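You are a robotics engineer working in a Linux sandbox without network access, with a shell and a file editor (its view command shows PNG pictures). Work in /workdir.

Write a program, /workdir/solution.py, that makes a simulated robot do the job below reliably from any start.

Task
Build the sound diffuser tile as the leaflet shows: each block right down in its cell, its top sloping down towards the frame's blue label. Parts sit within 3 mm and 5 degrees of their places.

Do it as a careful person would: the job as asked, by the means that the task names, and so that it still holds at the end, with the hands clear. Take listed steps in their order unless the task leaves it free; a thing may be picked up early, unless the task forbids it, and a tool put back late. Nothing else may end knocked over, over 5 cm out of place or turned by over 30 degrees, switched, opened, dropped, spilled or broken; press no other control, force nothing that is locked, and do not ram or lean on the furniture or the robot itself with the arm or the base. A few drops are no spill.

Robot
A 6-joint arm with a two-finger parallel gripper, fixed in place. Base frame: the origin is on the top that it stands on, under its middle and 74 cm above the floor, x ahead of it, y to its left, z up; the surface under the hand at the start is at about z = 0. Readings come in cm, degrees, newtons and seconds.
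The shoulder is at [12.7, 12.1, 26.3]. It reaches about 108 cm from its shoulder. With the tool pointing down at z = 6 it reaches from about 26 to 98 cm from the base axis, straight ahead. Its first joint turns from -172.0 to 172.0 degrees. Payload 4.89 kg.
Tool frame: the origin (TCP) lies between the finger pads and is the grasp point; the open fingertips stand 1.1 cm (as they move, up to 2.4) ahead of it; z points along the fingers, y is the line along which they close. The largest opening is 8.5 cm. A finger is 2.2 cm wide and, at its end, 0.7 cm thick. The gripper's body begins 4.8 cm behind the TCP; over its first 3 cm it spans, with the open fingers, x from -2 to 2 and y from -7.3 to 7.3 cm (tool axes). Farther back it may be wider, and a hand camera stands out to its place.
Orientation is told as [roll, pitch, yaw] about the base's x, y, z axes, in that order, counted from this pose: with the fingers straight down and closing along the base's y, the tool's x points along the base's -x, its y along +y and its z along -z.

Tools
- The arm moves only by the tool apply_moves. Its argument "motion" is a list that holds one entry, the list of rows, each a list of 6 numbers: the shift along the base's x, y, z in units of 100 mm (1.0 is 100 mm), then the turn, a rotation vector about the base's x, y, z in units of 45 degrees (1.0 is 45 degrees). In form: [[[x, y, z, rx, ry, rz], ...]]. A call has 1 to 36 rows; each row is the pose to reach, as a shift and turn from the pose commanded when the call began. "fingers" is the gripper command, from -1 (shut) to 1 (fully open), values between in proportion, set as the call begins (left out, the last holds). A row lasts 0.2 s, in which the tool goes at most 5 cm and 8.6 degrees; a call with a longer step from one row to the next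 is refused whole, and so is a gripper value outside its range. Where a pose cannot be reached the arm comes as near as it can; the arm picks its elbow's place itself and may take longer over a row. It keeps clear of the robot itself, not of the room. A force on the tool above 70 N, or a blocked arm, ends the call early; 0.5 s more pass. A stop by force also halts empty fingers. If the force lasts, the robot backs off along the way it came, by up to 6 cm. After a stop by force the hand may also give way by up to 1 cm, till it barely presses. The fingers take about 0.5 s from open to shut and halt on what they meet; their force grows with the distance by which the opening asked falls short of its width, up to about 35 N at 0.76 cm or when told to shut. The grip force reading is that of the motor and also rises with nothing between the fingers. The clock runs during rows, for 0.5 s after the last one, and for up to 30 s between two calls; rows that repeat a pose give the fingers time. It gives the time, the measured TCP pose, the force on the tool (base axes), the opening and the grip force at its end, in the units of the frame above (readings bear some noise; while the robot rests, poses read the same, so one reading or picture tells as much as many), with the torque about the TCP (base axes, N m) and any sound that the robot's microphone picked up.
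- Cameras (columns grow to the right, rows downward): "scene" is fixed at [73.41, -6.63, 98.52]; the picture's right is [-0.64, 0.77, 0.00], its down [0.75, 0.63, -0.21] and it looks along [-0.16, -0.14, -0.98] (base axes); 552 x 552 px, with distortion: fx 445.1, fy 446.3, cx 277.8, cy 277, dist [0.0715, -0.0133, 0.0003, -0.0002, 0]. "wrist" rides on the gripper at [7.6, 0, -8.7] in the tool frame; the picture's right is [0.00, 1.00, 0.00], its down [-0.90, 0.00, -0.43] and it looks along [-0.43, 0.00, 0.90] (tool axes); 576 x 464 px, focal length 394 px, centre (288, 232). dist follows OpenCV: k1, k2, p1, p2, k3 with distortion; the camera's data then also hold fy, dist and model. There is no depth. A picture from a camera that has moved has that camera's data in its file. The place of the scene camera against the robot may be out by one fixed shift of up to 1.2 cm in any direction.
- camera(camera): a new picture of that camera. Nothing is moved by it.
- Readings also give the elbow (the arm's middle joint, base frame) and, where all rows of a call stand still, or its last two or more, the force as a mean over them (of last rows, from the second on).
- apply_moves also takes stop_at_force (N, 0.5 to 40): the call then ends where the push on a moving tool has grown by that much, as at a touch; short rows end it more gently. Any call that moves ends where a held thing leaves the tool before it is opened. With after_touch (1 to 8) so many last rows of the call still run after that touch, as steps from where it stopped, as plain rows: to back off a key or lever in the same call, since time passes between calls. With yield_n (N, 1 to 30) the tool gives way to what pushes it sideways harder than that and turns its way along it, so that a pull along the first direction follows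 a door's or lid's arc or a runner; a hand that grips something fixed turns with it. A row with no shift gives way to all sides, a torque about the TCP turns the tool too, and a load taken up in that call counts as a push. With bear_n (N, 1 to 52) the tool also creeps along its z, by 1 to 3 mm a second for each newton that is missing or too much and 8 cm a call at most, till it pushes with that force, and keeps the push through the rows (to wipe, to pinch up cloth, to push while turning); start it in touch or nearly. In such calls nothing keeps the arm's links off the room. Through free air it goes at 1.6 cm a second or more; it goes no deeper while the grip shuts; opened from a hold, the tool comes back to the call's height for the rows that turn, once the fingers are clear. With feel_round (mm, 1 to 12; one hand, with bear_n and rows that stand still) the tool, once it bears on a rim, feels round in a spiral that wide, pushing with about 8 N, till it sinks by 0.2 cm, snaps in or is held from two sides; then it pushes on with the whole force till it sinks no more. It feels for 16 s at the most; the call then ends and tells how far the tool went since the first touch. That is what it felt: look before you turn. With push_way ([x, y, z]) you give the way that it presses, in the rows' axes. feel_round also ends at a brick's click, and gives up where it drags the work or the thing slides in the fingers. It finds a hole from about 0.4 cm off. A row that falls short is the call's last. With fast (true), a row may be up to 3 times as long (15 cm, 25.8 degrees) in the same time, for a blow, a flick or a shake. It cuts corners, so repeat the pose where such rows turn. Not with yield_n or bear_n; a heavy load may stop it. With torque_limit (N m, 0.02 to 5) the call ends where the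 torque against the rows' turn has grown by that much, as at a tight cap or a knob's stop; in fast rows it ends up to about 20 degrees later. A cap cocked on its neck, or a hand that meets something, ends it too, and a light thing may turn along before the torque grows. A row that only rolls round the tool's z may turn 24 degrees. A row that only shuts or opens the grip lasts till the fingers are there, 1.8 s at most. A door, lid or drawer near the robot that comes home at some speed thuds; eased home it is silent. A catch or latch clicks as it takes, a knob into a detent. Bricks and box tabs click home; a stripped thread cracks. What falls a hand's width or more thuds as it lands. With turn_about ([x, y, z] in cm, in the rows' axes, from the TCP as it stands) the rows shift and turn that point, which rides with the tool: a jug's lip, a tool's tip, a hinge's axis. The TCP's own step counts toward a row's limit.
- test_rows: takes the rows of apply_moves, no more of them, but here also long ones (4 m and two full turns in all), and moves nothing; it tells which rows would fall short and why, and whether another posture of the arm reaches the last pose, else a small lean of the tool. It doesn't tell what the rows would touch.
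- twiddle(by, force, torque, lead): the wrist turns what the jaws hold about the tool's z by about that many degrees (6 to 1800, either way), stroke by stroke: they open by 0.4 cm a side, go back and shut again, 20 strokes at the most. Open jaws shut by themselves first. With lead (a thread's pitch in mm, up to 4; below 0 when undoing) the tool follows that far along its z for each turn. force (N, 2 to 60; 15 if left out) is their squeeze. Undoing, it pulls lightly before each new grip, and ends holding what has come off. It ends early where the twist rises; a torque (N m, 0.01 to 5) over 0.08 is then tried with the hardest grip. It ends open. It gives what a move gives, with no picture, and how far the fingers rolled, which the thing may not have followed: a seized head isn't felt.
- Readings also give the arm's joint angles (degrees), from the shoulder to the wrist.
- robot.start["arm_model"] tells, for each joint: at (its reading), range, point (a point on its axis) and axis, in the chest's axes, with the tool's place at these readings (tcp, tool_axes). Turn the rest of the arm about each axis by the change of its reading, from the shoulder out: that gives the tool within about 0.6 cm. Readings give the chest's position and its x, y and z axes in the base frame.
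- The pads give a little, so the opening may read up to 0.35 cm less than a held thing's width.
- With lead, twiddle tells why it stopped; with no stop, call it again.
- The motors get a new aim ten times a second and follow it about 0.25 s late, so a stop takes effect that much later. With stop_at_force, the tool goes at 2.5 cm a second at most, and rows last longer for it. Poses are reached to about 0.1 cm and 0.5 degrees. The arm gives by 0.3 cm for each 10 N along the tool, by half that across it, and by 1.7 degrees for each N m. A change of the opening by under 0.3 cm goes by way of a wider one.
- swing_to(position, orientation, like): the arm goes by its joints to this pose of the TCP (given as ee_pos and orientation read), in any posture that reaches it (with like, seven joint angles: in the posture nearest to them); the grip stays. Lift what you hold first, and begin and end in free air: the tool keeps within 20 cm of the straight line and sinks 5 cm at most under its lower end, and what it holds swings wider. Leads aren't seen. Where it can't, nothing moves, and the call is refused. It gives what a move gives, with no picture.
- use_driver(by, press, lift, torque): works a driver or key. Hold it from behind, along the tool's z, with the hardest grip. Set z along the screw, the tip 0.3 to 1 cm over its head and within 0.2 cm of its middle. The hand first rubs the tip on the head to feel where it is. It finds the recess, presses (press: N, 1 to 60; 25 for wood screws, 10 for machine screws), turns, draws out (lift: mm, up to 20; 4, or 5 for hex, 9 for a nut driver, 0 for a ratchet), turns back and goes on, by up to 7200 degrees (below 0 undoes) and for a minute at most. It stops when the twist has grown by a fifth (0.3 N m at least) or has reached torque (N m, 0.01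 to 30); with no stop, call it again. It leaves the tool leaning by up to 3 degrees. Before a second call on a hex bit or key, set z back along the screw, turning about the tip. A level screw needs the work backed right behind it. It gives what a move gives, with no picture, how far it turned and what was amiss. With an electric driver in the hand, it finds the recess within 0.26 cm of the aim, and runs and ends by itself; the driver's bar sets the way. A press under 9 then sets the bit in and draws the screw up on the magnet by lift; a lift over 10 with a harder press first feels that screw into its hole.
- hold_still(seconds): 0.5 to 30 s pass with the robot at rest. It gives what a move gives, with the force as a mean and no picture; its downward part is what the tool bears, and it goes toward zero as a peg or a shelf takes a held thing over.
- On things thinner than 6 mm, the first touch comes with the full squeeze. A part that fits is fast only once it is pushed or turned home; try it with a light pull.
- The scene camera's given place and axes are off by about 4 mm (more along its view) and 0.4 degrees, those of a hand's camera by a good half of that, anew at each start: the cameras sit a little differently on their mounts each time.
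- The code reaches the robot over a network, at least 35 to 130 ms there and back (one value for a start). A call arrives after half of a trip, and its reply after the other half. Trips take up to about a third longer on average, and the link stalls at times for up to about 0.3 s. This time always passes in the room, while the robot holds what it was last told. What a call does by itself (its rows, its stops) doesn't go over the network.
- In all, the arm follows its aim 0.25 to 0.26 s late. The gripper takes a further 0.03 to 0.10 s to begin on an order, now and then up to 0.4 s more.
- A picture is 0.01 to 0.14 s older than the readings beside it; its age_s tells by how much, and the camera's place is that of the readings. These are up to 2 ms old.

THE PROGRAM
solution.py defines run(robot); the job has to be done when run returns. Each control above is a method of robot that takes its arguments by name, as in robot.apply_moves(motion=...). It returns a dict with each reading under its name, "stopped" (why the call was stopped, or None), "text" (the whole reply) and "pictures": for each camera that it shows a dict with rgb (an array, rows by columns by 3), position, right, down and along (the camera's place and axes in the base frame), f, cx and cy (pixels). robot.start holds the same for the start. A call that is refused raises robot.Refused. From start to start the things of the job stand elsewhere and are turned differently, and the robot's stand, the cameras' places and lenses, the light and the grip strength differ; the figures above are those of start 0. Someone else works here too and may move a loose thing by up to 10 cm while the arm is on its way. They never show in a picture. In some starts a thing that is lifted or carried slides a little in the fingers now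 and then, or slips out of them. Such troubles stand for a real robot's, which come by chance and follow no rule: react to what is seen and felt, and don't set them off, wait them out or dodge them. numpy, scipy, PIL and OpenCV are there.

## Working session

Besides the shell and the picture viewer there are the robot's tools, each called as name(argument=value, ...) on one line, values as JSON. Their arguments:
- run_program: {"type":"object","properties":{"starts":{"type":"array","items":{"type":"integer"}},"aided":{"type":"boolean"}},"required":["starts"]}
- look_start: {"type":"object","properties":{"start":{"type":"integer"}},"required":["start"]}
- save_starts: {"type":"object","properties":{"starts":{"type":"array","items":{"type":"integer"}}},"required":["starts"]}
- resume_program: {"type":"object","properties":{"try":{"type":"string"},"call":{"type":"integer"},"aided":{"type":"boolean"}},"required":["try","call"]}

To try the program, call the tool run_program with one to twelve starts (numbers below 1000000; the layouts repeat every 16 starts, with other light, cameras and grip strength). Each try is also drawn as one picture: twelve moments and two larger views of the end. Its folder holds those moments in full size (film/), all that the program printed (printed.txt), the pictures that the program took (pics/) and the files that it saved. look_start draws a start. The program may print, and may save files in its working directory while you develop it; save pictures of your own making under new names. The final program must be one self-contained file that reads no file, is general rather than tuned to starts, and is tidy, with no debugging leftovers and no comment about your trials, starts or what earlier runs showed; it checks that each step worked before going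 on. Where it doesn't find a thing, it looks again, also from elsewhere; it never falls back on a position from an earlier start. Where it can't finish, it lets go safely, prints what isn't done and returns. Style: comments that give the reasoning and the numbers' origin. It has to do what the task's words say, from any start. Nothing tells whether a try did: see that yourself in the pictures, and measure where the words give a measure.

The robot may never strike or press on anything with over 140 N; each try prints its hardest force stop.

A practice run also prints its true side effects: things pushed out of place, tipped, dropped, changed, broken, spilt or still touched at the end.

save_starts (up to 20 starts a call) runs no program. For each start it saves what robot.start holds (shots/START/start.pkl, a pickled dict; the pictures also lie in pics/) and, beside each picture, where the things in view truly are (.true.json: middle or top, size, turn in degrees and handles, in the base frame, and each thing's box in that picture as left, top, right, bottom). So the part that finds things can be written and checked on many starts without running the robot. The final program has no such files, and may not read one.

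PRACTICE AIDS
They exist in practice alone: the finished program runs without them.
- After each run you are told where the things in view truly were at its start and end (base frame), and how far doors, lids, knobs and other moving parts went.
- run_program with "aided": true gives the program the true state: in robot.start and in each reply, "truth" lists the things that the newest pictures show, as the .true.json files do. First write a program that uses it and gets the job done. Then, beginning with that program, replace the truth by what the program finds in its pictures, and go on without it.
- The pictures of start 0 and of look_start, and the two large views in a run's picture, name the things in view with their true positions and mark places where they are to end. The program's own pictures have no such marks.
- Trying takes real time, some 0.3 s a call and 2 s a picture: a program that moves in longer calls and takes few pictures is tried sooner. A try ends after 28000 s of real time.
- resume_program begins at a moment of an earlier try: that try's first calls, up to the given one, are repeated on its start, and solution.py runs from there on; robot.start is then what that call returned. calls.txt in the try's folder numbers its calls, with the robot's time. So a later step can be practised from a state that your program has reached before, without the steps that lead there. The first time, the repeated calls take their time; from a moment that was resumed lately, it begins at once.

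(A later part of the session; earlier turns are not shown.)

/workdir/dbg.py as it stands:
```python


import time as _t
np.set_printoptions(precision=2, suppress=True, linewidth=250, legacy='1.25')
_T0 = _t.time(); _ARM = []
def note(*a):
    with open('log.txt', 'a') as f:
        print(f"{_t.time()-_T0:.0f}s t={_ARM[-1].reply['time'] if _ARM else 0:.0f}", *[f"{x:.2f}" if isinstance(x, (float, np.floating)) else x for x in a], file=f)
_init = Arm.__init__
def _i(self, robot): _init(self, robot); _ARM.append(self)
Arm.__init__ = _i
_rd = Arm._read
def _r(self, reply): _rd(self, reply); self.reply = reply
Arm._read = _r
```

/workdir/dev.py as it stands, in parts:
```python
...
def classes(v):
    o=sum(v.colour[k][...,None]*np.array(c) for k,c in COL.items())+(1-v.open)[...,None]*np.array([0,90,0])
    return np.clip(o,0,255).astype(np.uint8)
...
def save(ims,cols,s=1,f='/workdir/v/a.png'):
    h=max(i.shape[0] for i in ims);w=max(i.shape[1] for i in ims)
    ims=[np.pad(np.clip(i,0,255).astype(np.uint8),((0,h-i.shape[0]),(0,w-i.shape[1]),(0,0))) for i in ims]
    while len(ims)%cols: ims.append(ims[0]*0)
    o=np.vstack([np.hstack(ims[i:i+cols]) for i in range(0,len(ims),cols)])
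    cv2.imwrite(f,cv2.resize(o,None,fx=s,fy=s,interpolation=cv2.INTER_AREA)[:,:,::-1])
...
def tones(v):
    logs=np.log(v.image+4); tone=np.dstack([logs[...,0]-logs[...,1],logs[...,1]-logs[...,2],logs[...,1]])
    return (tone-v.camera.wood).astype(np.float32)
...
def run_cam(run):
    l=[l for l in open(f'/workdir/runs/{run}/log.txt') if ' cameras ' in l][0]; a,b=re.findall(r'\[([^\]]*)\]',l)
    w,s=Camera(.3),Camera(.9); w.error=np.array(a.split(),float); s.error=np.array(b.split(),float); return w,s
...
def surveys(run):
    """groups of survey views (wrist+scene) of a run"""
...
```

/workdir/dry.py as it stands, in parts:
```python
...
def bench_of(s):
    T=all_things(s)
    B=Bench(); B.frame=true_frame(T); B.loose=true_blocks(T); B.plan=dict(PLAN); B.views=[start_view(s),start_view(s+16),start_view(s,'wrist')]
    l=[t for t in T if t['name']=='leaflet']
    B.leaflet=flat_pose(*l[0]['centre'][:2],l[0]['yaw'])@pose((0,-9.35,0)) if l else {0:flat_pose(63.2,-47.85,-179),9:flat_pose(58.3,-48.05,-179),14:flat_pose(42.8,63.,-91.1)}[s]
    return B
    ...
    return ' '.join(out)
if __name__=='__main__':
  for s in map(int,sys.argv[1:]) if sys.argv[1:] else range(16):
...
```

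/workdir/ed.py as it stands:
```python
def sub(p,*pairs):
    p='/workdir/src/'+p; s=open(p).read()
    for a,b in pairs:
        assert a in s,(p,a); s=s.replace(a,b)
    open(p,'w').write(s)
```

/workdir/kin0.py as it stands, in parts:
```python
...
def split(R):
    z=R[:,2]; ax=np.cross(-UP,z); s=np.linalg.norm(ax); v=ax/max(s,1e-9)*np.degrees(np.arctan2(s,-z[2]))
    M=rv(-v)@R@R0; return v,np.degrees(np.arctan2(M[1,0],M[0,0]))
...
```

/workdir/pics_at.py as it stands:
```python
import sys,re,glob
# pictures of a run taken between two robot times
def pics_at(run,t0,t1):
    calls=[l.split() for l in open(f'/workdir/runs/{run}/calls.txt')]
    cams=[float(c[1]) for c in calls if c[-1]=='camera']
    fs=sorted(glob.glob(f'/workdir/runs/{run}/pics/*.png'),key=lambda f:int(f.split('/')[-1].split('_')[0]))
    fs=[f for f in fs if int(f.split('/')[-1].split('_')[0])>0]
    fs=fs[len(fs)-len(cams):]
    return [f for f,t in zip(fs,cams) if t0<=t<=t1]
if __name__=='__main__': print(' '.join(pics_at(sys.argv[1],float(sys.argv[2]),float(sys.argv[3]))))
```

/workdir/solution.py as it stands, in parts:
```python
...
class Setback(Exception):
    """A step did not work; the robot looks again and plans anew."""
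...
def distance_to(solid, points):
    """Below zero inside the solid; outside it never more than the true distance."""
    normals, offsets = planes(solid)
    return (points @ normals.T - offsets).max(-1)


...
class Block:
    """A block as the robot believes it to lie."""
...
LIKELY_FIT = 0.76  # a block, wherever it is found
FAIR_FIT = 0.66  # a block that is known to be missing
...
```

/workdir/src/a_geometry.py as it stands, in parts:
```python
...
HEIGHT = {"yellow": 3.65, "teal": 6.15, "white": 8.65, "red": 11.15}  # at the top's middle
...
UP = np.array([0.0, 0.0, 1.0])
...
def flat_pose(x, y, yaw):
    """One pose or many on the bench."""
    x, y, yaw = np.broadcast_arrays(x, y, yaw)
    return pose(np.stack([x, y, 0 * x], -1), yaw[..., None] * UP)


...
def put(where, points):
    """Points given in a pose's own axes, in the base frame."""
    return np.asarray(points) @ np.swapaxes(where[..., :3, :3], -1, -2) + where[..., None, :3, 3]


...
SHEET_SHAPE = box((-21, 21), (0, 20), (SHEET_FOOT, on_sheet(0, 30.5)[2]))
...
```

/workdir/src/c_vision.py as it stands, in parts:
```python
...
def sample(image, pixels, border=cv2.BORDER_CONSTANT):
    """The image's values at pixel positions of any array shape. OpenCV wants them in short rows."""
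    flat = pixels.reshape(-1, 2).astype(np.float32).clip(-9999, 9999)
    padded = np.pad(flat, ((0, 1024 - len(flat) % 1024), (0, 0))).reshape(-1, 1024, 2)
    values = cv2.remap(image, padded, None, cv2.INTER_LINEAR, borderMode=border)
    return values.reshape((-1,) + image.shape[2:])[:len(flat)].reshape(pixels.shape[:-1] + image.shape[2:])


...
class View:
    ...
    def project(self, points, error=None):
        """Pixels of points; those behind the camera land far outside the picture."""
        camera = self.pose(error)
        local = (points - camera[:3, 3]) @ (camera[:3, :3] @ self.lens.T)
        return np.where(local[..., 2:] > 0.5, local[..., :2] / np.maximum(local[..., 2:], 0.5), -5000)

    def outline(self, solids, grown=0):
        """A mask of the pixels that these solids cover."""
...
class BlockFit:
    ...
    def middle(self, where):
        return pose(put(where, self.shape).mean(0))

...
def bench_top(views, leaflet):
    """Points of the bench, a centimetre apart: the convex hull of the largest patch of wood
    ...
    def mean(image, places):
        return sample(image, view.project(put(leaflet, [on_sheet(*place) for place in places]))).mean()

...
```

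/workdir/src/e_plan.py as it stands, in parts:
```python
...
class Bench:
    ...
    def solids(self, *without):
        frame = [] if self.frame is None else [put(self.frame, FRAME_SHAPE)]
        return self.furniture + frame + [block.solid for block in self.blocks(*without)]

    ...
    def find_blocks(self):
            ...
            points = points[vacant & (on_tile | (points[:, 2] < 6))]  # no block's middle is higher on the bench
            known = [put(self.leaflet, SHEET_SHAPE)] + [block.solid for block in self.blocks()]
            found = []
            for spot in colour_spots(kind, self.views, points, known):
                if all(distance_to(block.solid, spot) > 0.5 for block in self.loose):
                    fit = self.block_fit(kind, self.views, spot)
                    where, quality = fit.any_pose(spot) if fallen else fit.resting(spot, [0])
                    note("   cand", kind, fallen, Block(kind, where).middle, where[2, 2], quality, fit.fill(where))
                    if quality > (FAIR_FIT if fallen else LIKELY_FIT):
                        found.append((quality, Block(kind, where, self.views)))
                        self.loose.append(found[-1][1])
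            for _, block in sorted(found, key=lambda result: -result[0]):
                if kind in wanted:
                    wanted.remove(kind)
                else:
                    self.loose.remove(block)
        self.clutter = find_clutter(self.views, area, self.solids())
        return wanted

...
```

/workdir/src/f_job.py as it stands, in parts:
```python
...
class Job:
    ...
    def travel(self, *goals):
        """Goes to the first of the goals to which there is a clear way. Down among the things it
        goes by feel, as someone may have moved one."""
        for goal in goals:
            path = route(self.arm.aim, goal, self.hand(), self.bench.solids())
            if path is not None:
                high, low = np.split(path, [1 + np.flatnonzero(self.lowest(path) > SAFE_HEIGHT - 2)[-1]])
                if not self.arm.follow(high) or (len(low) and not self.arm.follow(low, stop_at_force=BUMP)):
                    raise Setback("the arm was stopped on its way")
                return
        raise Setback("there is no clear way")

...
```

View /workdir/v/a.png

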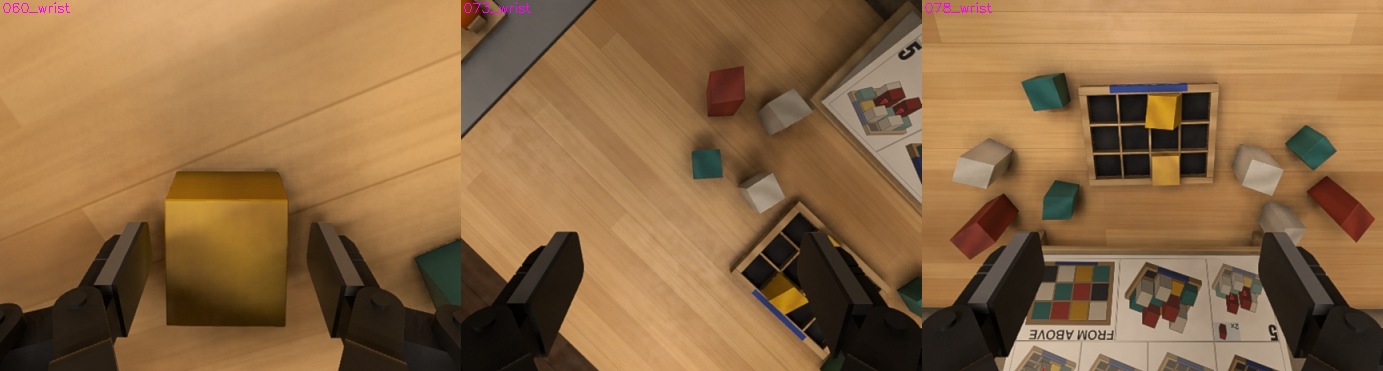

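```bash
cd /workdir && python - <<'EOF'
from ed import sub
sub('e_plan.py',
('''                    if quality > (FAIR_FIT if fallen else LIKELY_FIT):
                        found.append((quality, Block(kind, where, self.views)))
                        self.loose.append(found[-1][1])
''','''                    block = Block(kind, where, self.views)
                    # A fit may stray onto a glint of the furniture, where no block can be.
                    possible = all(distance_to(solid, block.middle) > 0.5 for solid in self.furniture)
                    if possible and quality > (FAIR_FIT if fallen else LIKELY_FIT):
                        found.append((quality, block))
                        self.loose.append(block)
'''))
sub('f_job.py',
('''                    raise Setback("the arm was stopped on its way")
''','''                    raise Setback("the block slipped out" if self.lost else "the arm was stopped on its way")
'''))
EOF
./mk.sh dbg.py; python -m pyflakes solution.py 2>/dev/null | head
```

```text
(no output)
```

run_program(starts=[91,107,64,66,74,76,80,81,84,87,93,94])

```text
start 91: the program ran to its end; ended at 494 s after 209 calls; force stops 0; side effects: none; picture: runs/031_start91/film.png
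truly, at the start (base frame, cm): diffuser frame middle [55.6, -26.7, 1.3], turned 83.0 degrees; short diffuser block middle [73.5, -19.4, 2.3], turned -97.0 degrees; short diffuser block middle [27.8, -28.7, 2.3], turned -150.0 degrees; medium diffuser block middle [39.5, -23.5, 3.5], turned -21.0 degrees; medium diffuser block middle [84.9, -20.4, 3.5], turned -11.0 degrees; medium diffuser block middle [41.2, -38.4, 3.5], turned 115.0 degrees; tall diffuser block middle [79.9, -31.6, 4.8], turned 165.0 degrees; tall diffuser block middle [18.5, -25.2, 4.8], turned 102.0 degrees; tall diffuser block middle [72.9, -40.9, 4.8], turned -11.0 degrees; tallest diffuser block middle [29.9, -42.0, 6.0], turned -1.0 degrees; tallest diffuser block middle [89.3, -29.5, 6.0], turned -74.0 degrees; leaflet middle [58.2, -57.6, 20.3], turned 180.0 degrees; valve shield middle [10.7, -37.5, 2.7], turned 0.0 degrees; output valve middle [11.4, -29.0, 5.5], turned 180.0 degrees
truly, at the end (base frame, cm): diffuser frame middle [55.7, -27.1, 1.3], turned 83.0 degrees; short diffuser block middle [50.6, -28.9, 3.4], turned 83.0 degrees; short diffuser block middle [60.3, -30.1, 3.4], turned 83.0 degrees; medium diffuser block middle [51.7, -19.3, 4.6], turned 83.0 degrees; medium diffuser block middle [59.7, -34.9, 4.6], turned 83.0 degrees; medium diffuser block middle [56.0, -24.7, 4.6], turned 83.0 degrees; tall diffuser block middle [60.9, -25.2, 5.9], turned 84.0 degrees; tall diffuser block middle [56.6, -19.9, 5.9], turned 84.0 degrees; tall diffuser block middle [50.0, -33.8, 5.9], turned 83.0 degrees; tallest diffuser block middle [51.2, -24.1, 7.1], turned 84.0 degrees; tallest diffuser block middle [55.5, -29.5, 7.1], turned 83.0 degrees; leaflet middle [58.2, -57.6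, 20.3], turned 180.0 degrees
The tile is built.

start 107: the program ran to its end; ended at 470 s after 221 calls; force stops 0; side effects: none; picture: runs/031_start107/film.png
truly, at the start (base frame, cm): diffuser frame middle [55.6, -26.7, 1.3], turned 83.0 degrees; short diffuser block middle [73.5, -19.4, 2.3], turned -97.0 degrees; short diffuser block middle [27.8, -28.7, 2.3], turned -150.0 degrees; medium diffuser block middle [39.5, -23.5, 3.5], turned -21.0 degrees; medium diffuser block middle [84.9, -20.4, 3.5], turned -11.0 degrees; medium diffuser block middle [41.2, -38.4, 3.5], turned 115.0 degrees; tall diffuser block middle [79.9, -31.6, 4.8], turned 165.0 degrees; tall diffuser block middle [18.5, -25.2, 4.8], turned 102.0 degrees; tall diffuser block middle [72.9, -40.9, 4.8], turned -11.0 degrees; tallest diffuser block middle [29.9, -42.0, 6.0], turned -1.0 degrees; tallest diffuser block middle [89.3, -29.5, 6.0], turned -74.0 degrees
truly, at the end (base frame, cm): diffuser frame middle [55.8, -26.7, 1.3], turned 83.0 degrees; short diffuser block middle [50.8, -28.5, 3.4], turned 83.0 degrees; short diffuser block middle [60.4, -29.7, 3.4], turned 84.0 degrees; medium diffuser block middle [51.8, -18.9, 4.6], turned 84.0 degrees; medium diffuser block middle [59.9, -34.5, 4.6], turned 83.0 degrees; medium diffuser block middle [56.1, -24.3, 4.6], turned 84.0 degrees; tall diffuser block middle [61.0, -24.8, 5.9], turned 83.0 degrees; tall diffuser block middle [56.7, -19.4, 5.9], turned 84.0 degrees; tall diffuser block middle [50.2, -33.4, 5.9], turned 83.0 degrees; tallest diffuser block middle [51.3, -23.7, 7.1], turned 83.0 degrees; tallest diffuser block middle [55.6, -29.1, 7.1], turned 84.0 degrees; leaflet middle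 [58.2, -57.6, 20.3], turned 180.0 degrees
Looking again: the block slipped out.
The tile is built.

start 64: the program ran to its end; ended at 768 s after 282 calls; force stops 0; side effects: none; picture: runs/031_start64/film.png
truly, at the start (base frame, cm): diffuser frame middle [61.9, -28.7, 1.3], turned 178.0 degrees; short diffuser block middle [81.6, -28.3, 2.3], turned -55.0 degrees; short diffuser block middle [33.1, -18.1, 2.3], turned -162.0 degrees; medium diffuser block middle [46.2, -17.1, 3.5], turned 7.0 degrees; medium diffuser block middle [77.6, -12.1, 3.5], turned 60.0 degrees; medium diffuser block middle [45.9, -42.9, 3.5], turned 83.0 degrees; tall diffuser block middle [80.0, -42.1, 4.8], turned -92.0 degrees; tall diffuser block middle [24.5, -27.3, 4.8], turned 172.0 degrees; tall diffuser block middle [90.3, -33.4, 4.8], turned -40.0 degrees; tallest diffuser block middle [34.1, -31.4, 6.0], turned 173.0 degrees; tallest diffuser block middle [92.3, -23.9, 6.0], turned 81.0 degrees
truly, at the end (base frame, cm): diffuser frame middle [61.8, -28.4, 1.3], turned 178.0 degrees; short diffuser block middle [64.1, -33.4, 3.4], turned 178.0 degrees; short diffuser block middle [64.4, -23.6, 3.4], turned 178.0 degrees; medium diffuser block middle [54.3, -33.0, 4.6], turned 178.0 degrees; medium diffuser block middle [69.3, -23.8, 4.6], turned 178.0 degrees; medium diffuser block middle [59.3, -28.3, 4.6], turned 178.0 degrees; tall diffuser block middle [68.9, -33.5, 5.9], turned 178.0 degrees; tall diffuser block middle [54.5, -28.1, 5.9], turned 178.0 degrees; tall diffuser block middle [59.5, -23.4, 5.9], turned 177.0 degrees; tallest diffuser block middle [59.2, -33.1, 7.1], turned 178.0 degrees; tallest diffuser block middle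 [64.2, -28.5, 7.1], turned 178.0 degrees; leaflet middle [63.2, -57.2, 20.3], turned -179.0 degrees
Looking again: no white block can be gripped.
Looking again: a white block is not where it was.
Looking again: no white block can be gripped.
The tile is built.

start 66: the program ran to its end; ended at 422 s after 195 calls; force stops 0; side effects: none; picture: runs/031_start66/film.png
truly, at the start (base frame, cm): diffuser frame middle [55.5, -33.4, 1.3], turned 176.0 degrees; short diffuser block middle [70.4, -11.3, 2.3], turned -84.0 degrees; short diffuser block middle [43.1, -10.9, 2.3], turned -173.0 degrees; medium diffuser block middle [49.2, -19.6, 3.5], turned 1.0 degrees; medium diffuser block middle [80.6, -5.7, 3.5], turned -102.0 degrees; medium diffuser block middle [36.6, -31.2, 3.5], turned 63.0 degrees; tall diffuser block middle [72.9, -39.0, 4.8], turned 82.0 degrees; tall diffuser block middle [27.0, -41.5, 4.8], turned -61.0 degrees; tall diffuser block middle [83.7, -42.5, 4.8], turned -10.0 degrees; tallest diffuser block middle [36.9, -40.1, 6.0], turned -36.0 degrees; tallest diffuser block middle [88.3, -29.4, 6.0], turned -64.0 degrees
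truly, at the end (base frame, cm): diffuser frame middle [55.5, -33.3, 1.3], turned 176.0 degrees; short diffuser block middle [58.3, -28.5, 3.4], turned 176.0 degrees; short diffuser block middle [57.6, -38.3, 3.4], turned 176.0 degrees; medium diffuser block middle [47.9, -37.6, 4.6], turned 176.0 degrees; medium diffuser block middle [63.2, -28.9, 4.6], turned 176.0 degrees; medium diffuser block middle [53.1, -33.1, 4.6], turned 176.0 degrees; tall diffuser block middle [62.5, -38.6, 5.9], turned 176.0 degrees; tall diffuser block middle [53.4, -28.2, 5.9], turned 176.0 degrees; tall diffuser block middle [48.2, -32.8, 5.9], turned 176.0 degrees; tallest diffuser block middle [52.8, -38.0, 7.1], turned 176.0 degrees; tallest diffuser block middle [58.0, -33.4, 7.1], turned 176.0 degrees; leaflet middle [58.4, -57.2, 20.3], turned -179.0 degrees
The tile is built.

start 74: the program ran to its end; ended at 398 s after 191 calls; force stops 0; side effects: none; picture: runs/031_start74/film.png
truly, at the start (base frame, cm): diffuser frame middle [58.8, -28.1, 1.3], turned 157.0 degrees; short diffuser block middle [78.1, -25.7, 2.3], turned -123.0 degrees; short diffuser block middle [35.7, -11.5, 2.3], turned -175.0 degrees; medium diffuser block middle [48.3, -11.2, 3.5], turned 31.0 degrees; medium diffuser block middle [81.0, -11.9, 3.5], turned 117.0 degrees; medium diffuser block middle [37.6, -21.9, 3.5], turned 92.0 degrees; tall diffuser block middle [81.3, -33.4, 4.8], turned -130.0 degrees; tall diffuser block middle [85.2, -44.0, 4.8], turned -10.0 degrees; tallest diffuser block middle [33.1, -48.1, 6.0], turned 179.0 degrees; tallest diffuser block middle [91.3, -23.8, 6.0], turned -58.0 degrees
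truly, at the end (base frame, cm): diffuser frame middle [58.9, -27.9, 1.3], turned 158.0 degrees; short diffuser block middle [59.3, -33.4, 3.4], turned 158.0 degrees; short diffuser block middle [63.0, -24.4, 3.4], turned 158.0 degrees; medium diffuser block middle [50.3, -29.6, 4.6], turned 158.0 degrees; medium diffuser block middle [67.5, -26.2, 4.6], turned 158.0 degrees; medium diffuser block middle [56.7, -27.0, 4.6], turned 158.0 degrees; tall diffuser block middle [63.8, -35.2, 5.9], turned 157.0 degrees; tall diffuser block middle [58.5, -22.5, 5.9], turned 157.0 degrees; tall diffuser block middle [52.1, -25.1, 5.9], turned 158.0 degrees; tallest diffuser block middle [54.8, -31.5, 7.1], turned 158.0 degrees; tallest diffuser block middle [61.1, -28.9, 7.1], turned 158.0 degrees; leaflet middle [59.0, -57.3, 20.3], turned 178.0 degrees
The tile is built.

start 76: the program ran to its end; ended at 602 s after 285 calls; force stops 0; side effects: none; picture: runs/031_start76/film.png
truly, at the start (base frame, cm): diffuser frame middle [52.0, -33.6, 1.3], turned 170.0 degrees; short diffuser block middle [70.5, -22.7, 2.3], turned -113.0 degrees; short diffuser block middle [29.2, -19.7, 2.3], turned -177.0 degrees; medium diffuser block middle [38.8, -16.4, 3.5], turned 23.0 degrees; medium diffuser block middle [85.7, -10.0, 3.5], turned 99.0 degrees; medium diffuser block middle [31.6, -30.4, 3.5], turned 85.0 degrees; tall diffuser block middle [72.9, -33.7, 4.8], turned 163.0 degrees; tall diffuser block middle [22.2, -37.1, 4.8], turned -105.0 degrees; tall diffuser block middle [75.0, -41.2, 4.8], turned -21.0 degrees; tallest diffuser block middle [87.3, -44.3, 6.0], turned 137.0 degrees; leaflet middle [53.0, -57.4, 20.3], turned 180.0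 degrees
truly, at the end (base frame, cm): diffuser frame middle [52.0, -33.2, 1.3], turned 171.0 degrees; short diffuser block middle [53.7, -38.4, 3.4], turned 170.0 degrees; short diffuser block middle [55.2, -28.8, 3.4], turned 170.0 degrees; medium diffuser block middle [49.6, -32.9, 4.6], turned 171.0 degrees; medium diffuser block middle [60.1, -29.6, 4.6], turned 171.0 degrees; medium diffuser block middle [44.0, -36.9, 4.6], turned 170.0 degrees; tall diffuser block middle [58.5, -39.2, 5.9], turned 170.0 degrees; tall diffuser block middle [44.8, -32.0, 5.9], turned 171.0 degrees; tall diffuser block middle [50.4, -28.0, 5.9], turned 171.0 degrees; tallest diffuser block middle [54.4, -33.7, 7.1], turned 171.0 degrees; tallest diffuser block middle [48.8, -37.6, 7.1], turned 171.0 degrees; leaflet middle [53.0, -57.4, 20.3], turned 180.0 degrees
Looking again: the block slipped out.
Looking again: the block slipped out.
The tile is built.

start 80: the program ran to its end; ended at 458 s after 216 calls; force stops 0; side effects: none; picture: runs/031_start80/film.png
truly, at the start (base frame, cm): diffuser frame middle [61.9, -28.7, 1.3], turned 178.0 degrees; short diffuser block middle [81.6, -28.3, 2.3], turned -55.0 degrees; short diffuser block middle [33.1, -18.1, 2.3], turned -162.0 degrees; medium diffuser block middle [46.2, -17.1, 3.5], turned 7.0 degrees; medium diffuser block middle [77.6, -12.1, 3.5], turned 60.0 degrees; medium diffuser block middle [45.9, -42.9, 3.5], turned 83.0 degrees; tall diffuser block middle [80.0, -42.1, 4.8], turned -92.0 degrees; tall diffuser block middle [24.5, -27.3, 4.8], turned 172.0 degrees; tall diffuser block middle [90.3, -33.4, 4.8], turned -40.0 degrees; tallest diffuser block middle [34.1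, -31.4, 6.0], turned 173.0 degrees; tallest diffuser block middle [92.3, -23.9, 6.0], turned 81.0 degrees
truly, at the end (base frame, cm): diffuser frame middle [61.9, -28.5, 1.3], turned 178.0 degrees; short diffuser block middle [64.2, -33.5, 3.4], turned 178.0 degrees; short diffuser block middle [64.5, -23.8, 3.4], turned 177.0 degrees; medium diffuser block middle [54.4, -33.1, 4.6], turned 178.0 degrees; medium diffuser block middle [69.5, -24.0, 4.6], turned 178.0 degrees; medium diffuser block middle [59.5, -28.5, 4.6], turned 178.0 degrees; tall diffuser block middle [69.1, -33.7, 5.9], turned 178.0 degrees; tall diffuser block middle [54.6, -28.3, 5.9], turned 178.0 degrees; tall diffuser block middle [59.7, -23.5, 5.9], turned 178.0 degrees; tallest diffuser block middle [59.3, -33.3, 7.1], turned 178.0 degrees; tallest diffuser block middle [64.3, -28.6, 7.1], turned 178.0 degrees; leaflet middle [63.2, -57.2, 20.3], turned -179.0 degrees
Looking again: the block slipped out.
The tile is built.

start 81: the program ran to its end; ended at 428 s after 206 calls; force stops 0; side effects: none; picture: runs/031_start81/film.png
truly, at the start (base frame, cm): diffuser frame middle [57.7, -34.8, 1.3], turned 162.0 degrees; short diffuser block middle [63.6, -14.5, 2.3], turned -103.0 degrees; short diffuser block middle [33.9, -12.3, 2.3], turned -159.0 degrees; medium diffuser block middle [51.2, -15.7, 3.5], turned -12.0 degrees; medium diffuser block middle [90.8, -24.1, 3.5], turned -108.0 degrees; medium diffuser block middle [37.1, -30.9, 3.5], turned 105.0 degrees; tall diffuser block middle [82.6, -32.4, 4.8], turned -64.0 degrees; tall diffuser block middle [29.9, -33.6, 4.8], turned -8.0 degrees; tall diffuser block middle [85.7, -40.1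, 4.8], turned -34.0 degrees; tallest diffuser block middle [33.5, -42.6, 6.0], turned 137.0 degrees; tallest diffuser block middle [98.1, -36.1, 6.0], turned 147.0 degrees; valve shield middle [10.7, -37.5, 2.7], turned 0.0 degrees; output valve middle [11.4, -29.0, 5.5], turned 180.0 degrees; leaflet middle [58.1, -57.7, 20.3], turned -179.0 degrees; valve shield middle [3.7, -37.5, 2.7], turned 0.0 degrees; rectifier valve middle [5.2, -29.0, 5.7], turned -180.0 degrees
truly, at the end (base frame, cm): diffuser frame middle [57.9, -34.4, 1.3], turned 163.0 degrees; short diffuser block middle [58.7, -39.8, 3.4], turned 163.0 degrees; short diffuser block middle [61.7, -30.4, 3.4], turned 163.0 degrees; medium diffuser block middle [49.5, -36.8, 4.6], turned 163.0 degrees; medium diffuser block middle [66.3, -31.9, 4.6], turned 162.0 degrees; medium diffuser block middle [55.6, -33.7, 4.6], turned 163.0 degrees; tall diffuser block middle [63.4, -41.2, 5.9], turned 163.0 degrees; tall diffuser block middle [57.0, -28.9, 5.9], turned 163.0 degrees; tall diffuser block middle [50.9, -32.2, 5.9], turned 163.0 degrees; tallest diffuser block middle [54.1, -38.3, 7.1], turned 162.0 degrees; tallest diffuser block middle [60.2, -35.1, 7.1], turned 163.0 degrees; leaflet middle [58.1, -57.7, 20.3], turned -179.0 degrees
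The tile is built.

start 84: the program ran to its end; ended at 389 s after 202 calls; force stops 0; side effects: none; picture: runs/031_start84/film.png
truly, at the start (base frame, cm): diffuser frame middle [35.7, -42.7, 1.3], turned 174.0 degrees; short diffuser block middle [24.0, -24.7, 2.3], turned -23.0 degrees; short diffuser block middle [23.3, -72.0, 2.3], turned -66.0 degrees; medium diffuser block middle [11.8, -50.0, 3.5], turned 113.0 degrees; medium diffuser block middle [15.9, -30.3, 3.5], turned 156.0 degrees; medium diffuser block middle [34.4, -56.7, 3.5], turned 159.0 degrees; tall diffuser block middle [35.5, -25.5, 4.8], turned 43.0 degrees; tall diffuser block middle [48.5, -72.2, 4.8], turned 39.0 degrees; tall diffuser block middle [49.0, -15.1, 4.8], turned -83.0 degrees; tallest diffuser block middle [39.9, -64.8, 6.0], turned -116.0 degrees; tallest diffuser block middle [32.9, -11.9, 6.0], turned -153.0 degrees; leaflet middle [57.6, -41.2, 20.3], turned -87.0 degrees
truly, at the end (base frame, cm): diffuser frame middle [34.7, -42.8, 1.3], turned -178.0 degrees; short diffuser block middle [37.4, -47.6, 3.4], turned -178.0 degrees; short diffuser block middle [37.0, -37.8, 3.4], turned -178.0 degrees; medium diffuser block middle [41.8, -37.6, 4.6], turned -178.0 degrees; medium diffuser block middle [32.3, -42.9, 4.6], turned -178.0 degrees; medium diffuser block middle [27.6, -47.9, 4.6], turned -178.0 degrees; tall diffuser block middle [42.2, -47.4, 5.9], turned -178.0 degrees; tall diffuser block middle [32.1, -38.0, 5.9], turned -178.0 degrees; tall diffuser block middle [27.4, -43.1, 5.9], turned -178.0 degrees; tallest diffuser block middle [32.5, -47.8, 7.1], turned -178.0 degrees; tallest diffuser block middle [37.1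, -42.7, 7.1], turned -178.0 degrees; leaflet middle [57.7, -41.1, 20.3], turned -88.0 degrees
The tile is built.

start 87: the program ran to its end; ended at 668 s after 309 calls; force stops 0; side effects: none; picture: runs/031_start87/film.png
truly, at the start (base frame, cm): diffuser frame middle [67.7, -35.8, 1.3], turned -98.0 degrees; short diffuser block middle [84.2, -23.1, 2.3], turned -118.0 degrees; short diffuser block middle [38.4, -23.2, 2.3], turned -151.0 degrees; medium diffuser block middle [51.5, -22.6, 3.5], turned 38.0 degrees; medium diffuser block middle [81.3, -7.5, 3.5], turned 167.0 degrees; medium diffuser block middle [48.5, -33.9, 3.5], turned 161.0 degrees; tall diffuser block middle [84.0, -39.3, 4.8], turned -161.0 degrees; tall diffuser block middle [40.4, -31.7, 4.8], turned 38.0 degrees; tall diffuser block middle [92.0, -33.1, 4.8], turned 19.0 degrees; tallest diffuser block middle [45.3, -41.8, 6.0], turned 174.0 degrees; tallest diffuser block middle [97.3, -25.5, 6.0], turned -144.0 degrees; small valve middle [18.4, -23.0, 3.9], turned 180.0 degrees
truly, at the end (base frame, cm): diffuser frame middle [67.5, -35.0, 1.3], turned -81.0 degrees; short diffuser block middle [72.0, -31.9, 3.4], turned -81.0 degrees; short diffuser block middle [62.4, -33.4, 3.4], turned -81.0 degrees; medium diffuser block middle [67.9, -37.4, 4.6], turned -81.0 degrees; medium diffuser block middle [61.6, -28.6, 4.6], turned -81.0 degrees; medium diffuser block middle [73.5, -41.5, 4.6], turned -81.0 degrees; tall diffuser block middle [68.7, -42.3, 5.9], turned -81.0 degrees; tall diffuser block middle [63.1, -38.2, 5.9], turned -81.0 degrees; tall diffuser block middle [71.2, -27.0, 5.9], turned -81.0 degrees; tallest diffuser block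 middle [72.8, -36.7, 7.1], turned -81.0 degrees; tallest diffuser block middle [67.1, -32.6, 7.1], turned -81.0 degrees; leaflet middle [67.8, -56.9, 20.3], turned 179.0 degrees; output valve middle [21.4, -29.0, 5.5], turned 180.0 degrees
Looking again: a teal block is not where it was.
Looking again: the block slipped out.
Looking again: the block slipped out.
The tile is built.

start 93: the program ran to its end; ended at 452 s after 222 calls; force stops 0; side effects: none; picture: runs/031_start93/film.png
truly, at the start (base frame, cm): diffuser frame middle [55.8, -31.9, 1.3], turned 173.0 degrees; short diffuser block middle [80.9, -24.4, 2.3], turned -67.0 degrees; short diffuser block middle [28.1, -34.9, 2.3], turned 154.0 degrees; medium diffuser block middle [37.4, -20.2, 3.5], turned -4.0 degrees; medium diffuser block middle [82.8, -16.1, 3.5], turned 91.0 degrees; medium diffuser block middle [38.9, -30.8, 3.5], turned 87.0 degrees; tall diffuser block middle [76.7, -34.9, 4.8], turned 4.0 degrees; tall diffuser block middle [22.7, -22.9, 4.8], turned -164.0 degrees; tall diffuser block middle [76.3, -41.7, 4.8], turned -24.0 degrees; tallest diffuser block middle [38.8, -41.3, 6.0], turned -129.0 degrees; tallest diffuser block middle [96.2, -36.1, 6.0], turned 154.0 degrees
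truly, at the end (base frame, cm): diffuser frame middle [55.9, -31.9, 1.3], turned 174.0 degrees; short diffuser block middle [58.9, -27.3, 3.4], turned 175.0 degrees; short diffuser block middle [57.9, -37.0, 3.4], turned 174.0 degrees; medium diffuser block middle [48.2, -36.0, 4.6], turned 174.0 degrees; medium diffuser block middle [63.8, -27.7, 4.6], turned 174.0 degrees; medium diffuser block middle [53.5, -31.7, 4.6], turned 174.0 degrees; tall diffuser block middle [62.7, -37.5, 5.9], turned 174.0 degrees; tall diffuser block middle [48.6, -31.1, 5.9], turned 174.0 degrees; tall diffuser block middle [54.0, -26.7, 5.9], turned 174.0 degrees; tallest diffuser block middle [53.0, -36.5, 7.1], turned 174.0 degrees; tallest diffuser block middle [58.3, -32.1, 7.1], turned 174.0 degrees; leaflet middle [58.4, -58.3, 20.3], turned -179.0 degrees
Looking again: a teal block is not where it was.
The tile is built.

start 94: the program ran to its end; ended at 591 s after 276 calls; force stops 0; side effects: none; picture: runs/031_start94/film.png
truly, at the start (base frame, cm): diffuser frame middle [23.0, 63.2, 1.3], turned -89.0 degrees; short diffuser block middle [13.4, 83.3, 2.3], turned -18.0 degrees; short diffuser block middle [7.6, 37.7, 2.3], turned -114.0 degrees; medium diffuser block middle [15.4, 47.8, 3.5], turned 97.0 degrees; medium diffuser block middle [24.2, 89.5, 3.5], turned 139.0 degrees; medium diffuser block middle [34.1, 47.6, 3.5], turned 168.0 degrees; tall diffuser block middle [27.2, 80.3, 4.8], turned -13.0 degrees; tall diffuser block middle [26.6, 36.4, 4.8], turned 152.0 degrees; tall diffuser block middle [38.5, 86.8, 4.8], turned 165.0 degrees; tallest diffuser block middle [37.3, 35.1, 6.0], turned -150.0 degrees; tallest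 diffuser block middle [33.6, 95.3, 6.0], turned -132.0 degrees; leaflet middle [52.4, 63.0, 20.3], turned -90.0 degrees; valve shield middle [32.5, 15.7, 2.7], turned 90.0 degrees; output valve middle [24.0, 16.4, 5.5], turned -90.0 degrees; rectifier valve middle [24.0, 10.2, 5.7], turned -90.0 degrees; valve shield middle [32.5, 8.7, 2.7], turned 90.0 degrees
truly, at the end (base frame, cm): diffuser frame middle [22.8, 63.3, 1.3], turned -89.0 degrees; short diffuser block middle [27.7, 65.8, 3.4], turned -90.0 degrees; short diffuser block middle [17.9, 65.6, 3.4], turned -90.0 degrees; medium diffuser block middle [27.8, 56.0, 4.6], turned -89.0 degrees; medium diffuser block middle [17.8, 70.5, 4.6], turned -89.0 degrees; medium diffuser block middle [22.9, 60.8, 4.6], turned -89.0 degrees; tall diffuser block middle [27.6, 70.7, 5.9], turned -89.0 degrees; tall diffuser block middle [18.0, 60.8, 5.9], turned -89.0 degrees; tall diffuser block middle [22.9, 55.9, 5.9], turned -89.0 degrees; tallest diffuser block middle [27.7, 60.9, 7.1], turned -89.0 degrees; tallest diffuser block middle [22.8, 65.7, 7.1], turned -89.0 degrees; leaflet middle [52.4, 63.0, 20.3], turned -90.0 degrees
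Looking again: the block slipped out.
Looking again: the frame is not where it was.
Looking again: the block slipped out.
Looking again: the frame is not where it was.
The tile is built.
```

```bash
cd /workdir && grep "cand white\|survey\|SETBACK\|examine white" runs/031_start64/log.txt | sed 's/^[0-9]*s //; s/  *cand white//' | awk '{ if ($0 ~ /survey/) { n=split($0,a,"\\(.w."); s=substr($0,1,28); for(i=2;i<=n;i++) s=s " w" substr(a[i],1,34); print s } else print }' | cut -c1-170 | awk '!/ 0\.[0-5][0-9] \(/' ; echo; grep -B2 "SETBACK the frame" runs/031_start94/log.txt | cut -c1-170; echo; grep -h -B0 -A1 " frame 0" runs/03[01]_*/log.txt | grep -B1 cameras | grep " frame" | awk '{print $4}' | sort -n | head -12 | tr '\n' ' '
```

```text
t=38 False [ 79.83 -42.2    4.32] 1.00 0.89 (0.9793892, 1.0)
t=38 False [ 90.2  -33.51   4.33] 1.00 0.92 (0.9787763, 1.0)
t=38 True [124.88 -16.73   2.23] 0.00 0.65 (0.9803629, 0.75213677)
t=38 True [124.87 -19.51   2.23] 0.00 0.65 (0.9805941, 0.92788464)
t=38 True [124.87 -23.7    2.23] 0.00 0.60 (0.9839785, 1.0)
t=38 survey ['teal', 'white' w, 79.8, -42.2, 4.3, -92, 1.0),  w, 90.2, -33.5, 4.3, -39, 1.0)]
t=71 False [ 79.9  -42.1    4.33] 1.00 0.88 (0.9869608, 1.0)
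t=71 False [ 90.23 -33.47   4.32] 1.00 0.89 (0.9633209, 1.0)
t=71 True [124.89 -18.22   2.23] 0.00 0.66 (0.9710457, 0.8717949)
t=71 True [124.88 -21.74   2.23] 0.00 0.63 (0.9758501, 0.991453)
t=71 survey ['white'] 26 [(' w, 79.9, -42.1, 4.3, -92, 1.0),  w, 90.2, -33.5, 4.3, -39, 1.0), ('t
t=295 examine white 0.86 0.93 0.10 0.31 1.00 0.00
t=328 examine white 0.88 0.88 0.08 0.83 1.00 0.00
t=360 SETBACK no white block can be gripped None [ 59.56 -20.89  16.57] 
t=378 True [124.89 -30.16   2.23] 0.00 0.60 (0.98083156, 1.0)
t=378 True [124.93 -22.42   2.23] 0.00 0.64 (0.9832327, 0.991453)
t=378 True [124.91 -26.53   2.23] 0.00 0.64 (0.9783079, 1.0)
t=378 survey ['white'] 27 [(
t=408 False [91.94 12.46  4.32] 1.00 0.62 (0.9871161, 0.943109)
t=408 False [86.95 12.51  4.32] 1.00 0.62 (0.97534466, 1.0)
t=408 True [94.21 12.22  2.23] 0.00 0.74 (0.9661704, 0.92441237)
t=408 survey [] 24 [('r', 92 w, 94.2, 12.2, 2.2, 89, 0.0)]
t=443 examine white 0.57 0.57 5.62 95.25 0.00 2.23
t=443 SETBACK a white block is not where it was None [87.06 12.31 10.23] 
t=466 True [124.87 -27.78   2.23] 0.00 0.61 (0.98523283, 1.0)
t=466 True [124.86 -30.17   2.23] 0.00 0.60 (0.9894834, 1.0)
t=466 survey ['white'] 6 [('
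t=495 True [124.85 -25.04   2.23] 0.00 0.62 (0.98314226, 1.0)
t=495 True [124.85 -27.08   2.23] 0.00 0.60 (0.98080367, 1.0)
t=495 True [124.85 -23.62   2.23] 0.00 0.63 (0.98667246, 1.0)
t=495 survey ['white'] 9 [('
t=534 False [124.84 -20.06   4.33] 1.00 0.60 (0.93855864, 0.8959669)
t=534 True [124.83 -26.17   2.23] 0.00 0.61 (0.9693976, 1.0)
t=534 True [124.81 -30.06   2.23] 0.00 0.60 (0.96032, 1.0)
t=534 True [124.81 -30.84   2.23] 0.00 0.60 (0.96834326, 1.0)
t=534 True [124.83 -21.59   2.23] 0.00 0.61 (0.9661507, 0.9738582)
t=534 survey ['white'] 11 [(
t=534 SETBACK no white block can be gripped None [ 32.92 -31.22  43.81] 
t=575 True [124.93 -19.57   2.23] 0.00 0.63 (0.9793325, 1.0)
t=575 True [124.92 -20.88   2.23] 0.00 0.62 (0.9874765, 1.0)
t=575 survey ['white'] 28 [(
t=600 True [125.   -18.07   2.23] 0.00 0.61 (0.98374075, 1.0)
t=600 True [124.92 -19.99   2.23] 0.00 0.60 (0.9850704, 1.0)
t=600 survey ['white'] 19 [(
t=638 False [ 24.46 -27.31   4.33] 1.00 0.77 (0.74977386, 1.0)
t=638 survey [] 14 [('r', 92 w, 24.5, -27.3, 4.3, 172, 1.0)]
t=653 examine white 0.80 0.81 0.02 0.50 1.00 0.00

452s t=344 SETBACK the block slipped out stopped in row 14: the held thing left the tool; the commanded pose is now the measured one [14.33 78.24 23.8 ] 
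466s t=355 frame 0.42 [-0.03  0.03] 0.98
466s t=355 SETBACK the frame is not where it was None [23.1  33.65 44.57] 
--
613s t=456 SETBACK the block slipped out stopped in row 3: the held thing left the tool; the commanded pose is now the measured one [33.23 94.73 17.14] 
639s t=472 frame 0.49 [0.19 0.04] 1.13
639s t=472 SETBACK the frame is not where it was None [23.25 33.61 44.45] 

0.51 0.53 0.56 0.57 0.60 0.60 0.61 0.61 0.62 0.62 0.62 0.64 
```

```bash
cd /workdir && cat > t45.py <<'EOF'
exec(open('dev.py').read())
from pics_at import pics_at
run='031_start64'
w,s=run_cam(run)
fs=[f for f in sorted(glob.glob(f'runs/{run}/pics/*.png'))]
S=surveys(run); print(len(S),[[v.tag for v in g] for g in S[:3]])
blk=Block('white',flat_pose(24.5,-27.3,172))
ims=[];cl=[]
for g in S[:2]:
  for v in g:
    p=v.project(blk.middle[None])[0].round().astype(int)
    if 20<p[0]<v.image.shape[1]-20 and 20<p[1]<v.image.shape[0]-20:
        def crop(im): return cv2.resize(np.pad(np.clip(im,0,255).astype(np.uint8),((60,60),(60,60),(0,0)))[p[1]:p[1]+120,p[0]:p[0]+120],None,fx=2,fy=2)
        ims.append(crop(v.image*1.3)); cl.append(crop(classes(v)))
        m=v.outline([blk.solid])>0; t=tones(v)[m]
        print(v.tag,v.on_hand,v.camera.wood,'open',v.open[m].mean().round(2),'white',v.colour['white'][m].mean().round(2),np.percentile(t,[10,50,90],axis=0).round(2).tolist())
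save(ims+cl,len(ims))
EOF
python t45.py
```

```text
10 [['022', '023', '025', '028', '029'], ['032', '033', '035', '039', '040'], ['187', '188', '190', '193', '194']]
022 True [0.25 0.43 4.73] open 1.0 white 0.91 [[-0.2, -0.35, -0.3], [-0.19, -0.34, 0.26], [-0.03, -0.12, 0.34]]
023 False [0.28 0.43 4.89] open 0.08 white 0.04 [[-0.18, -0.31, -0.68], [-0.16, -0.28, 0.14], [0.05, 0.06, 0.25]]
029 False [0.28 0.43 4.89] open 0.18 white 0.17 [[-0.18, -0.32, -0.65], [-0.16, -0.28, 0.29], [0.05, 0.06, 0.42]]
033 False [0.28 0.43 4.89] open 0.0 white 0.0 [[-0.22, -0.39, 0.28], [-0.21, -0.38, 0.49], [-0.2, -0.37, 0.55]]
039 True [0.25 0.43 4.73] open 1.0 white 0.86 [[-0.2, -0.35, -0.61], [-0.19, -0.33, 0.22], [0.03, -0.0, 0.29]]
040 False [0.28 0.43 4.89] open 0.0 white 0.0 [[-0.21, -0.39, -0.64], [-0.2, -0.38, -0.56], [-0.08, -0.19, 0.16]]
```

View /workdir/v/a.png

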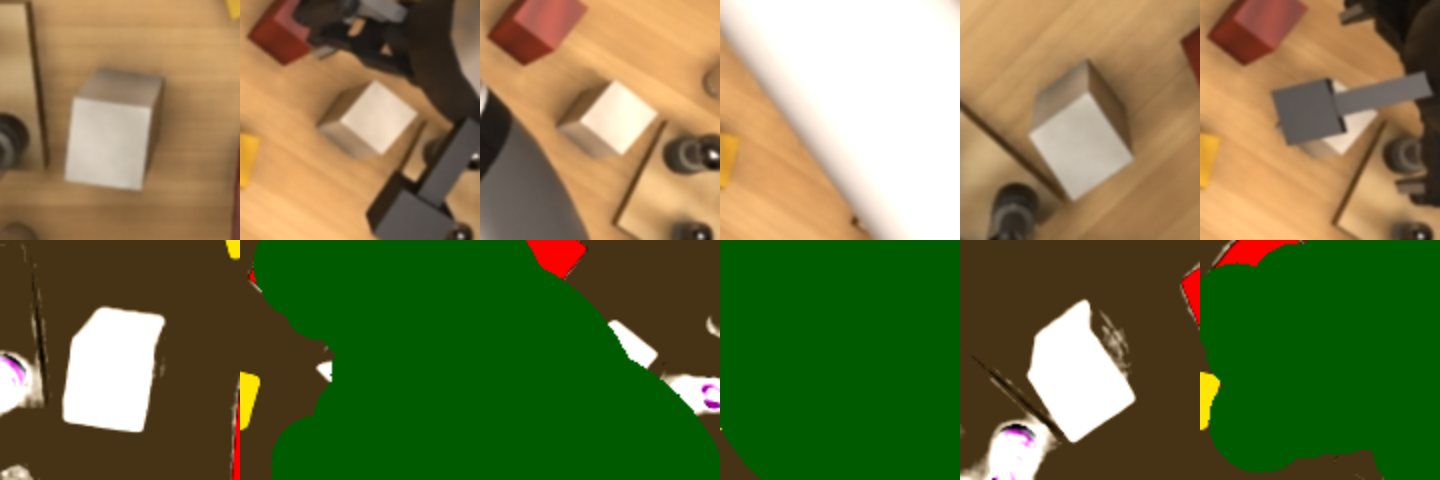

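```bash
cd /workdir && cat > t46.py <<'EOF'
exec(open('dry.py').read().split("if __name__")[0])
def spots2(kind,views,points,known):
    ball=np.vstack([np.eye(3),-np.eye(3)])*1.3
    ring=put(flat_pose(0,0,np.arange(0,360,30)),[(8,0,0)])[:,0]
    shares,seen,rs,rn=[],[],0,0
    for view in views:
        counts=view.open*(1-view.outline(known,1)); px=view.project(points[:,None]+ball)
        shares.append(sample(view.colour[kind]*counts,px).mean(1)); seen.append(sample(counts,px).mean(1))
        px=view.project(points[:,None]+ring)
        rs=rs+seen[-1]*sample(view.colour[kind]*counts,px).mean(1); rn=rn+seen[-1]*sample(counts,px).mean(1)
    votes=np.sum(shares,0)/np.maximum(np.sum(seen,0),min(len(views),2))+.02*np.sum(shares,0)
    around=rs/np.maximum(rn,.3)
    out=[]
    while len(out)<60 and votes.max()>.35:
        k=votes.argmax(); nearby=np.linalg.norm(points-points[k],axis=1); out.append((points[k],votes[k],around[k])); votes[nearby<4.5]=0
    return out
for run in sorted(glob.glob('runs/0[23][01278]_start*')):
    run=run[5:]; s=int(run.split('start')[1])
    if run[:3] not in('030','031','027') : continue
    S=surveys(run)
    if not S: continue
    B=bench_of(s%16); V=S[0]; T=[b for b in B.loose if b.kind=='white']
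    area=bench_top(V,B.leaflet); pts=area+HEIGHT['white']/2*UP
    B.loose=[b for b in B.loose if b.kind!='white']
    pts=pts[np.all([distance_to(x,pts)>1 for x in B.solids()],0)]
    sp=spots2('white',V,pts,[put(B.leaflet,SHEET_SHAPE)]+[b.solid for b in B.loose])
    tr=[];used=set()
    for b in T:
        k=[i for i,(p,v,a) in enumerate(sp) if np.linalg.norm(p-b.middle)<3.5]
        tr.append(f"#{k[0]} v{sp[k[0]][1]:.2f} a{sp[k[0]][2]:.2f}" if k else 'MISS'); used|=set(k)
    fa=np.array([a for i,(p,v,a) in enumerate(sp) if i not in used and v>.45])
    print(run[9:],tr,'false',len(fa),'with a<.3/.4:',(fa<.3).sum(),(fa<.4).sum(),flush=True)
EOF
python t46.py
```

```text
48 ['#1 v1.06 a0.13', '#9 v0.67 a0.03', '#0 v1.06 a0.00'] false 23 with a<.3/.4: 11 14
50 ['#2 v1.06 a0.07', '#0 v1.08 a0.01', '#1 v1.06 a0.00'] false 28 with a<.3/.4: 12 15
51 ['#0 v1.06 a0.15', '#2 v1.04 a0.08', '#1 v1.04 a0.18'] false 21 with a<.3/.4: 8 9
53 ['#0 v1.06 a0.11', '#3 v1.05 a0.00', '#1 v1.06 a0.04'] false 32 with a<.3/.4: 13 22
54 ['#0 v1.06 a0.00', '#2 v1.06 a0.00', '#1 v1.06 a0.00'] false 28 with a<.3/.4: 6 11
57 ['#1 v1.06 a0.22', '#2 v1.06 a0.06', '#0 v1.06 a0.17'] false 28 with a<.3/.4: 9 13
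58 ['#0 v1.06 a0.12', '#1 v1.06 a0.00', '#2 v1.05 a0.15'] false 32 with a<.3/.4: 7 9
60 ['#1 v1.06 a0.16', '#2 v1.06 a0.04', '#0 v1.06 a0.14'] false 33 with a<.3/.4: 7 10
131 ['#1 v1.07 a0.24', '#2 v1.05 a0.07', '#0 v1.07 a0.22'] false 17 with a<.3/.4: 9 11
65 ['#1 v1.06 a0.18', '#2 v1.06 a0.00', '#0 v1.06 a0.12'] false 35 with a<.3/.4: 10 16Traceback (most recent call last):
  File "/workdir/t46.py", line 20, in <module>
    S=surveys(run)
  File "<string>", line 65, in surveys
UnboundLocalError: cannot access local variable 'v' where it is not associated with a value
```

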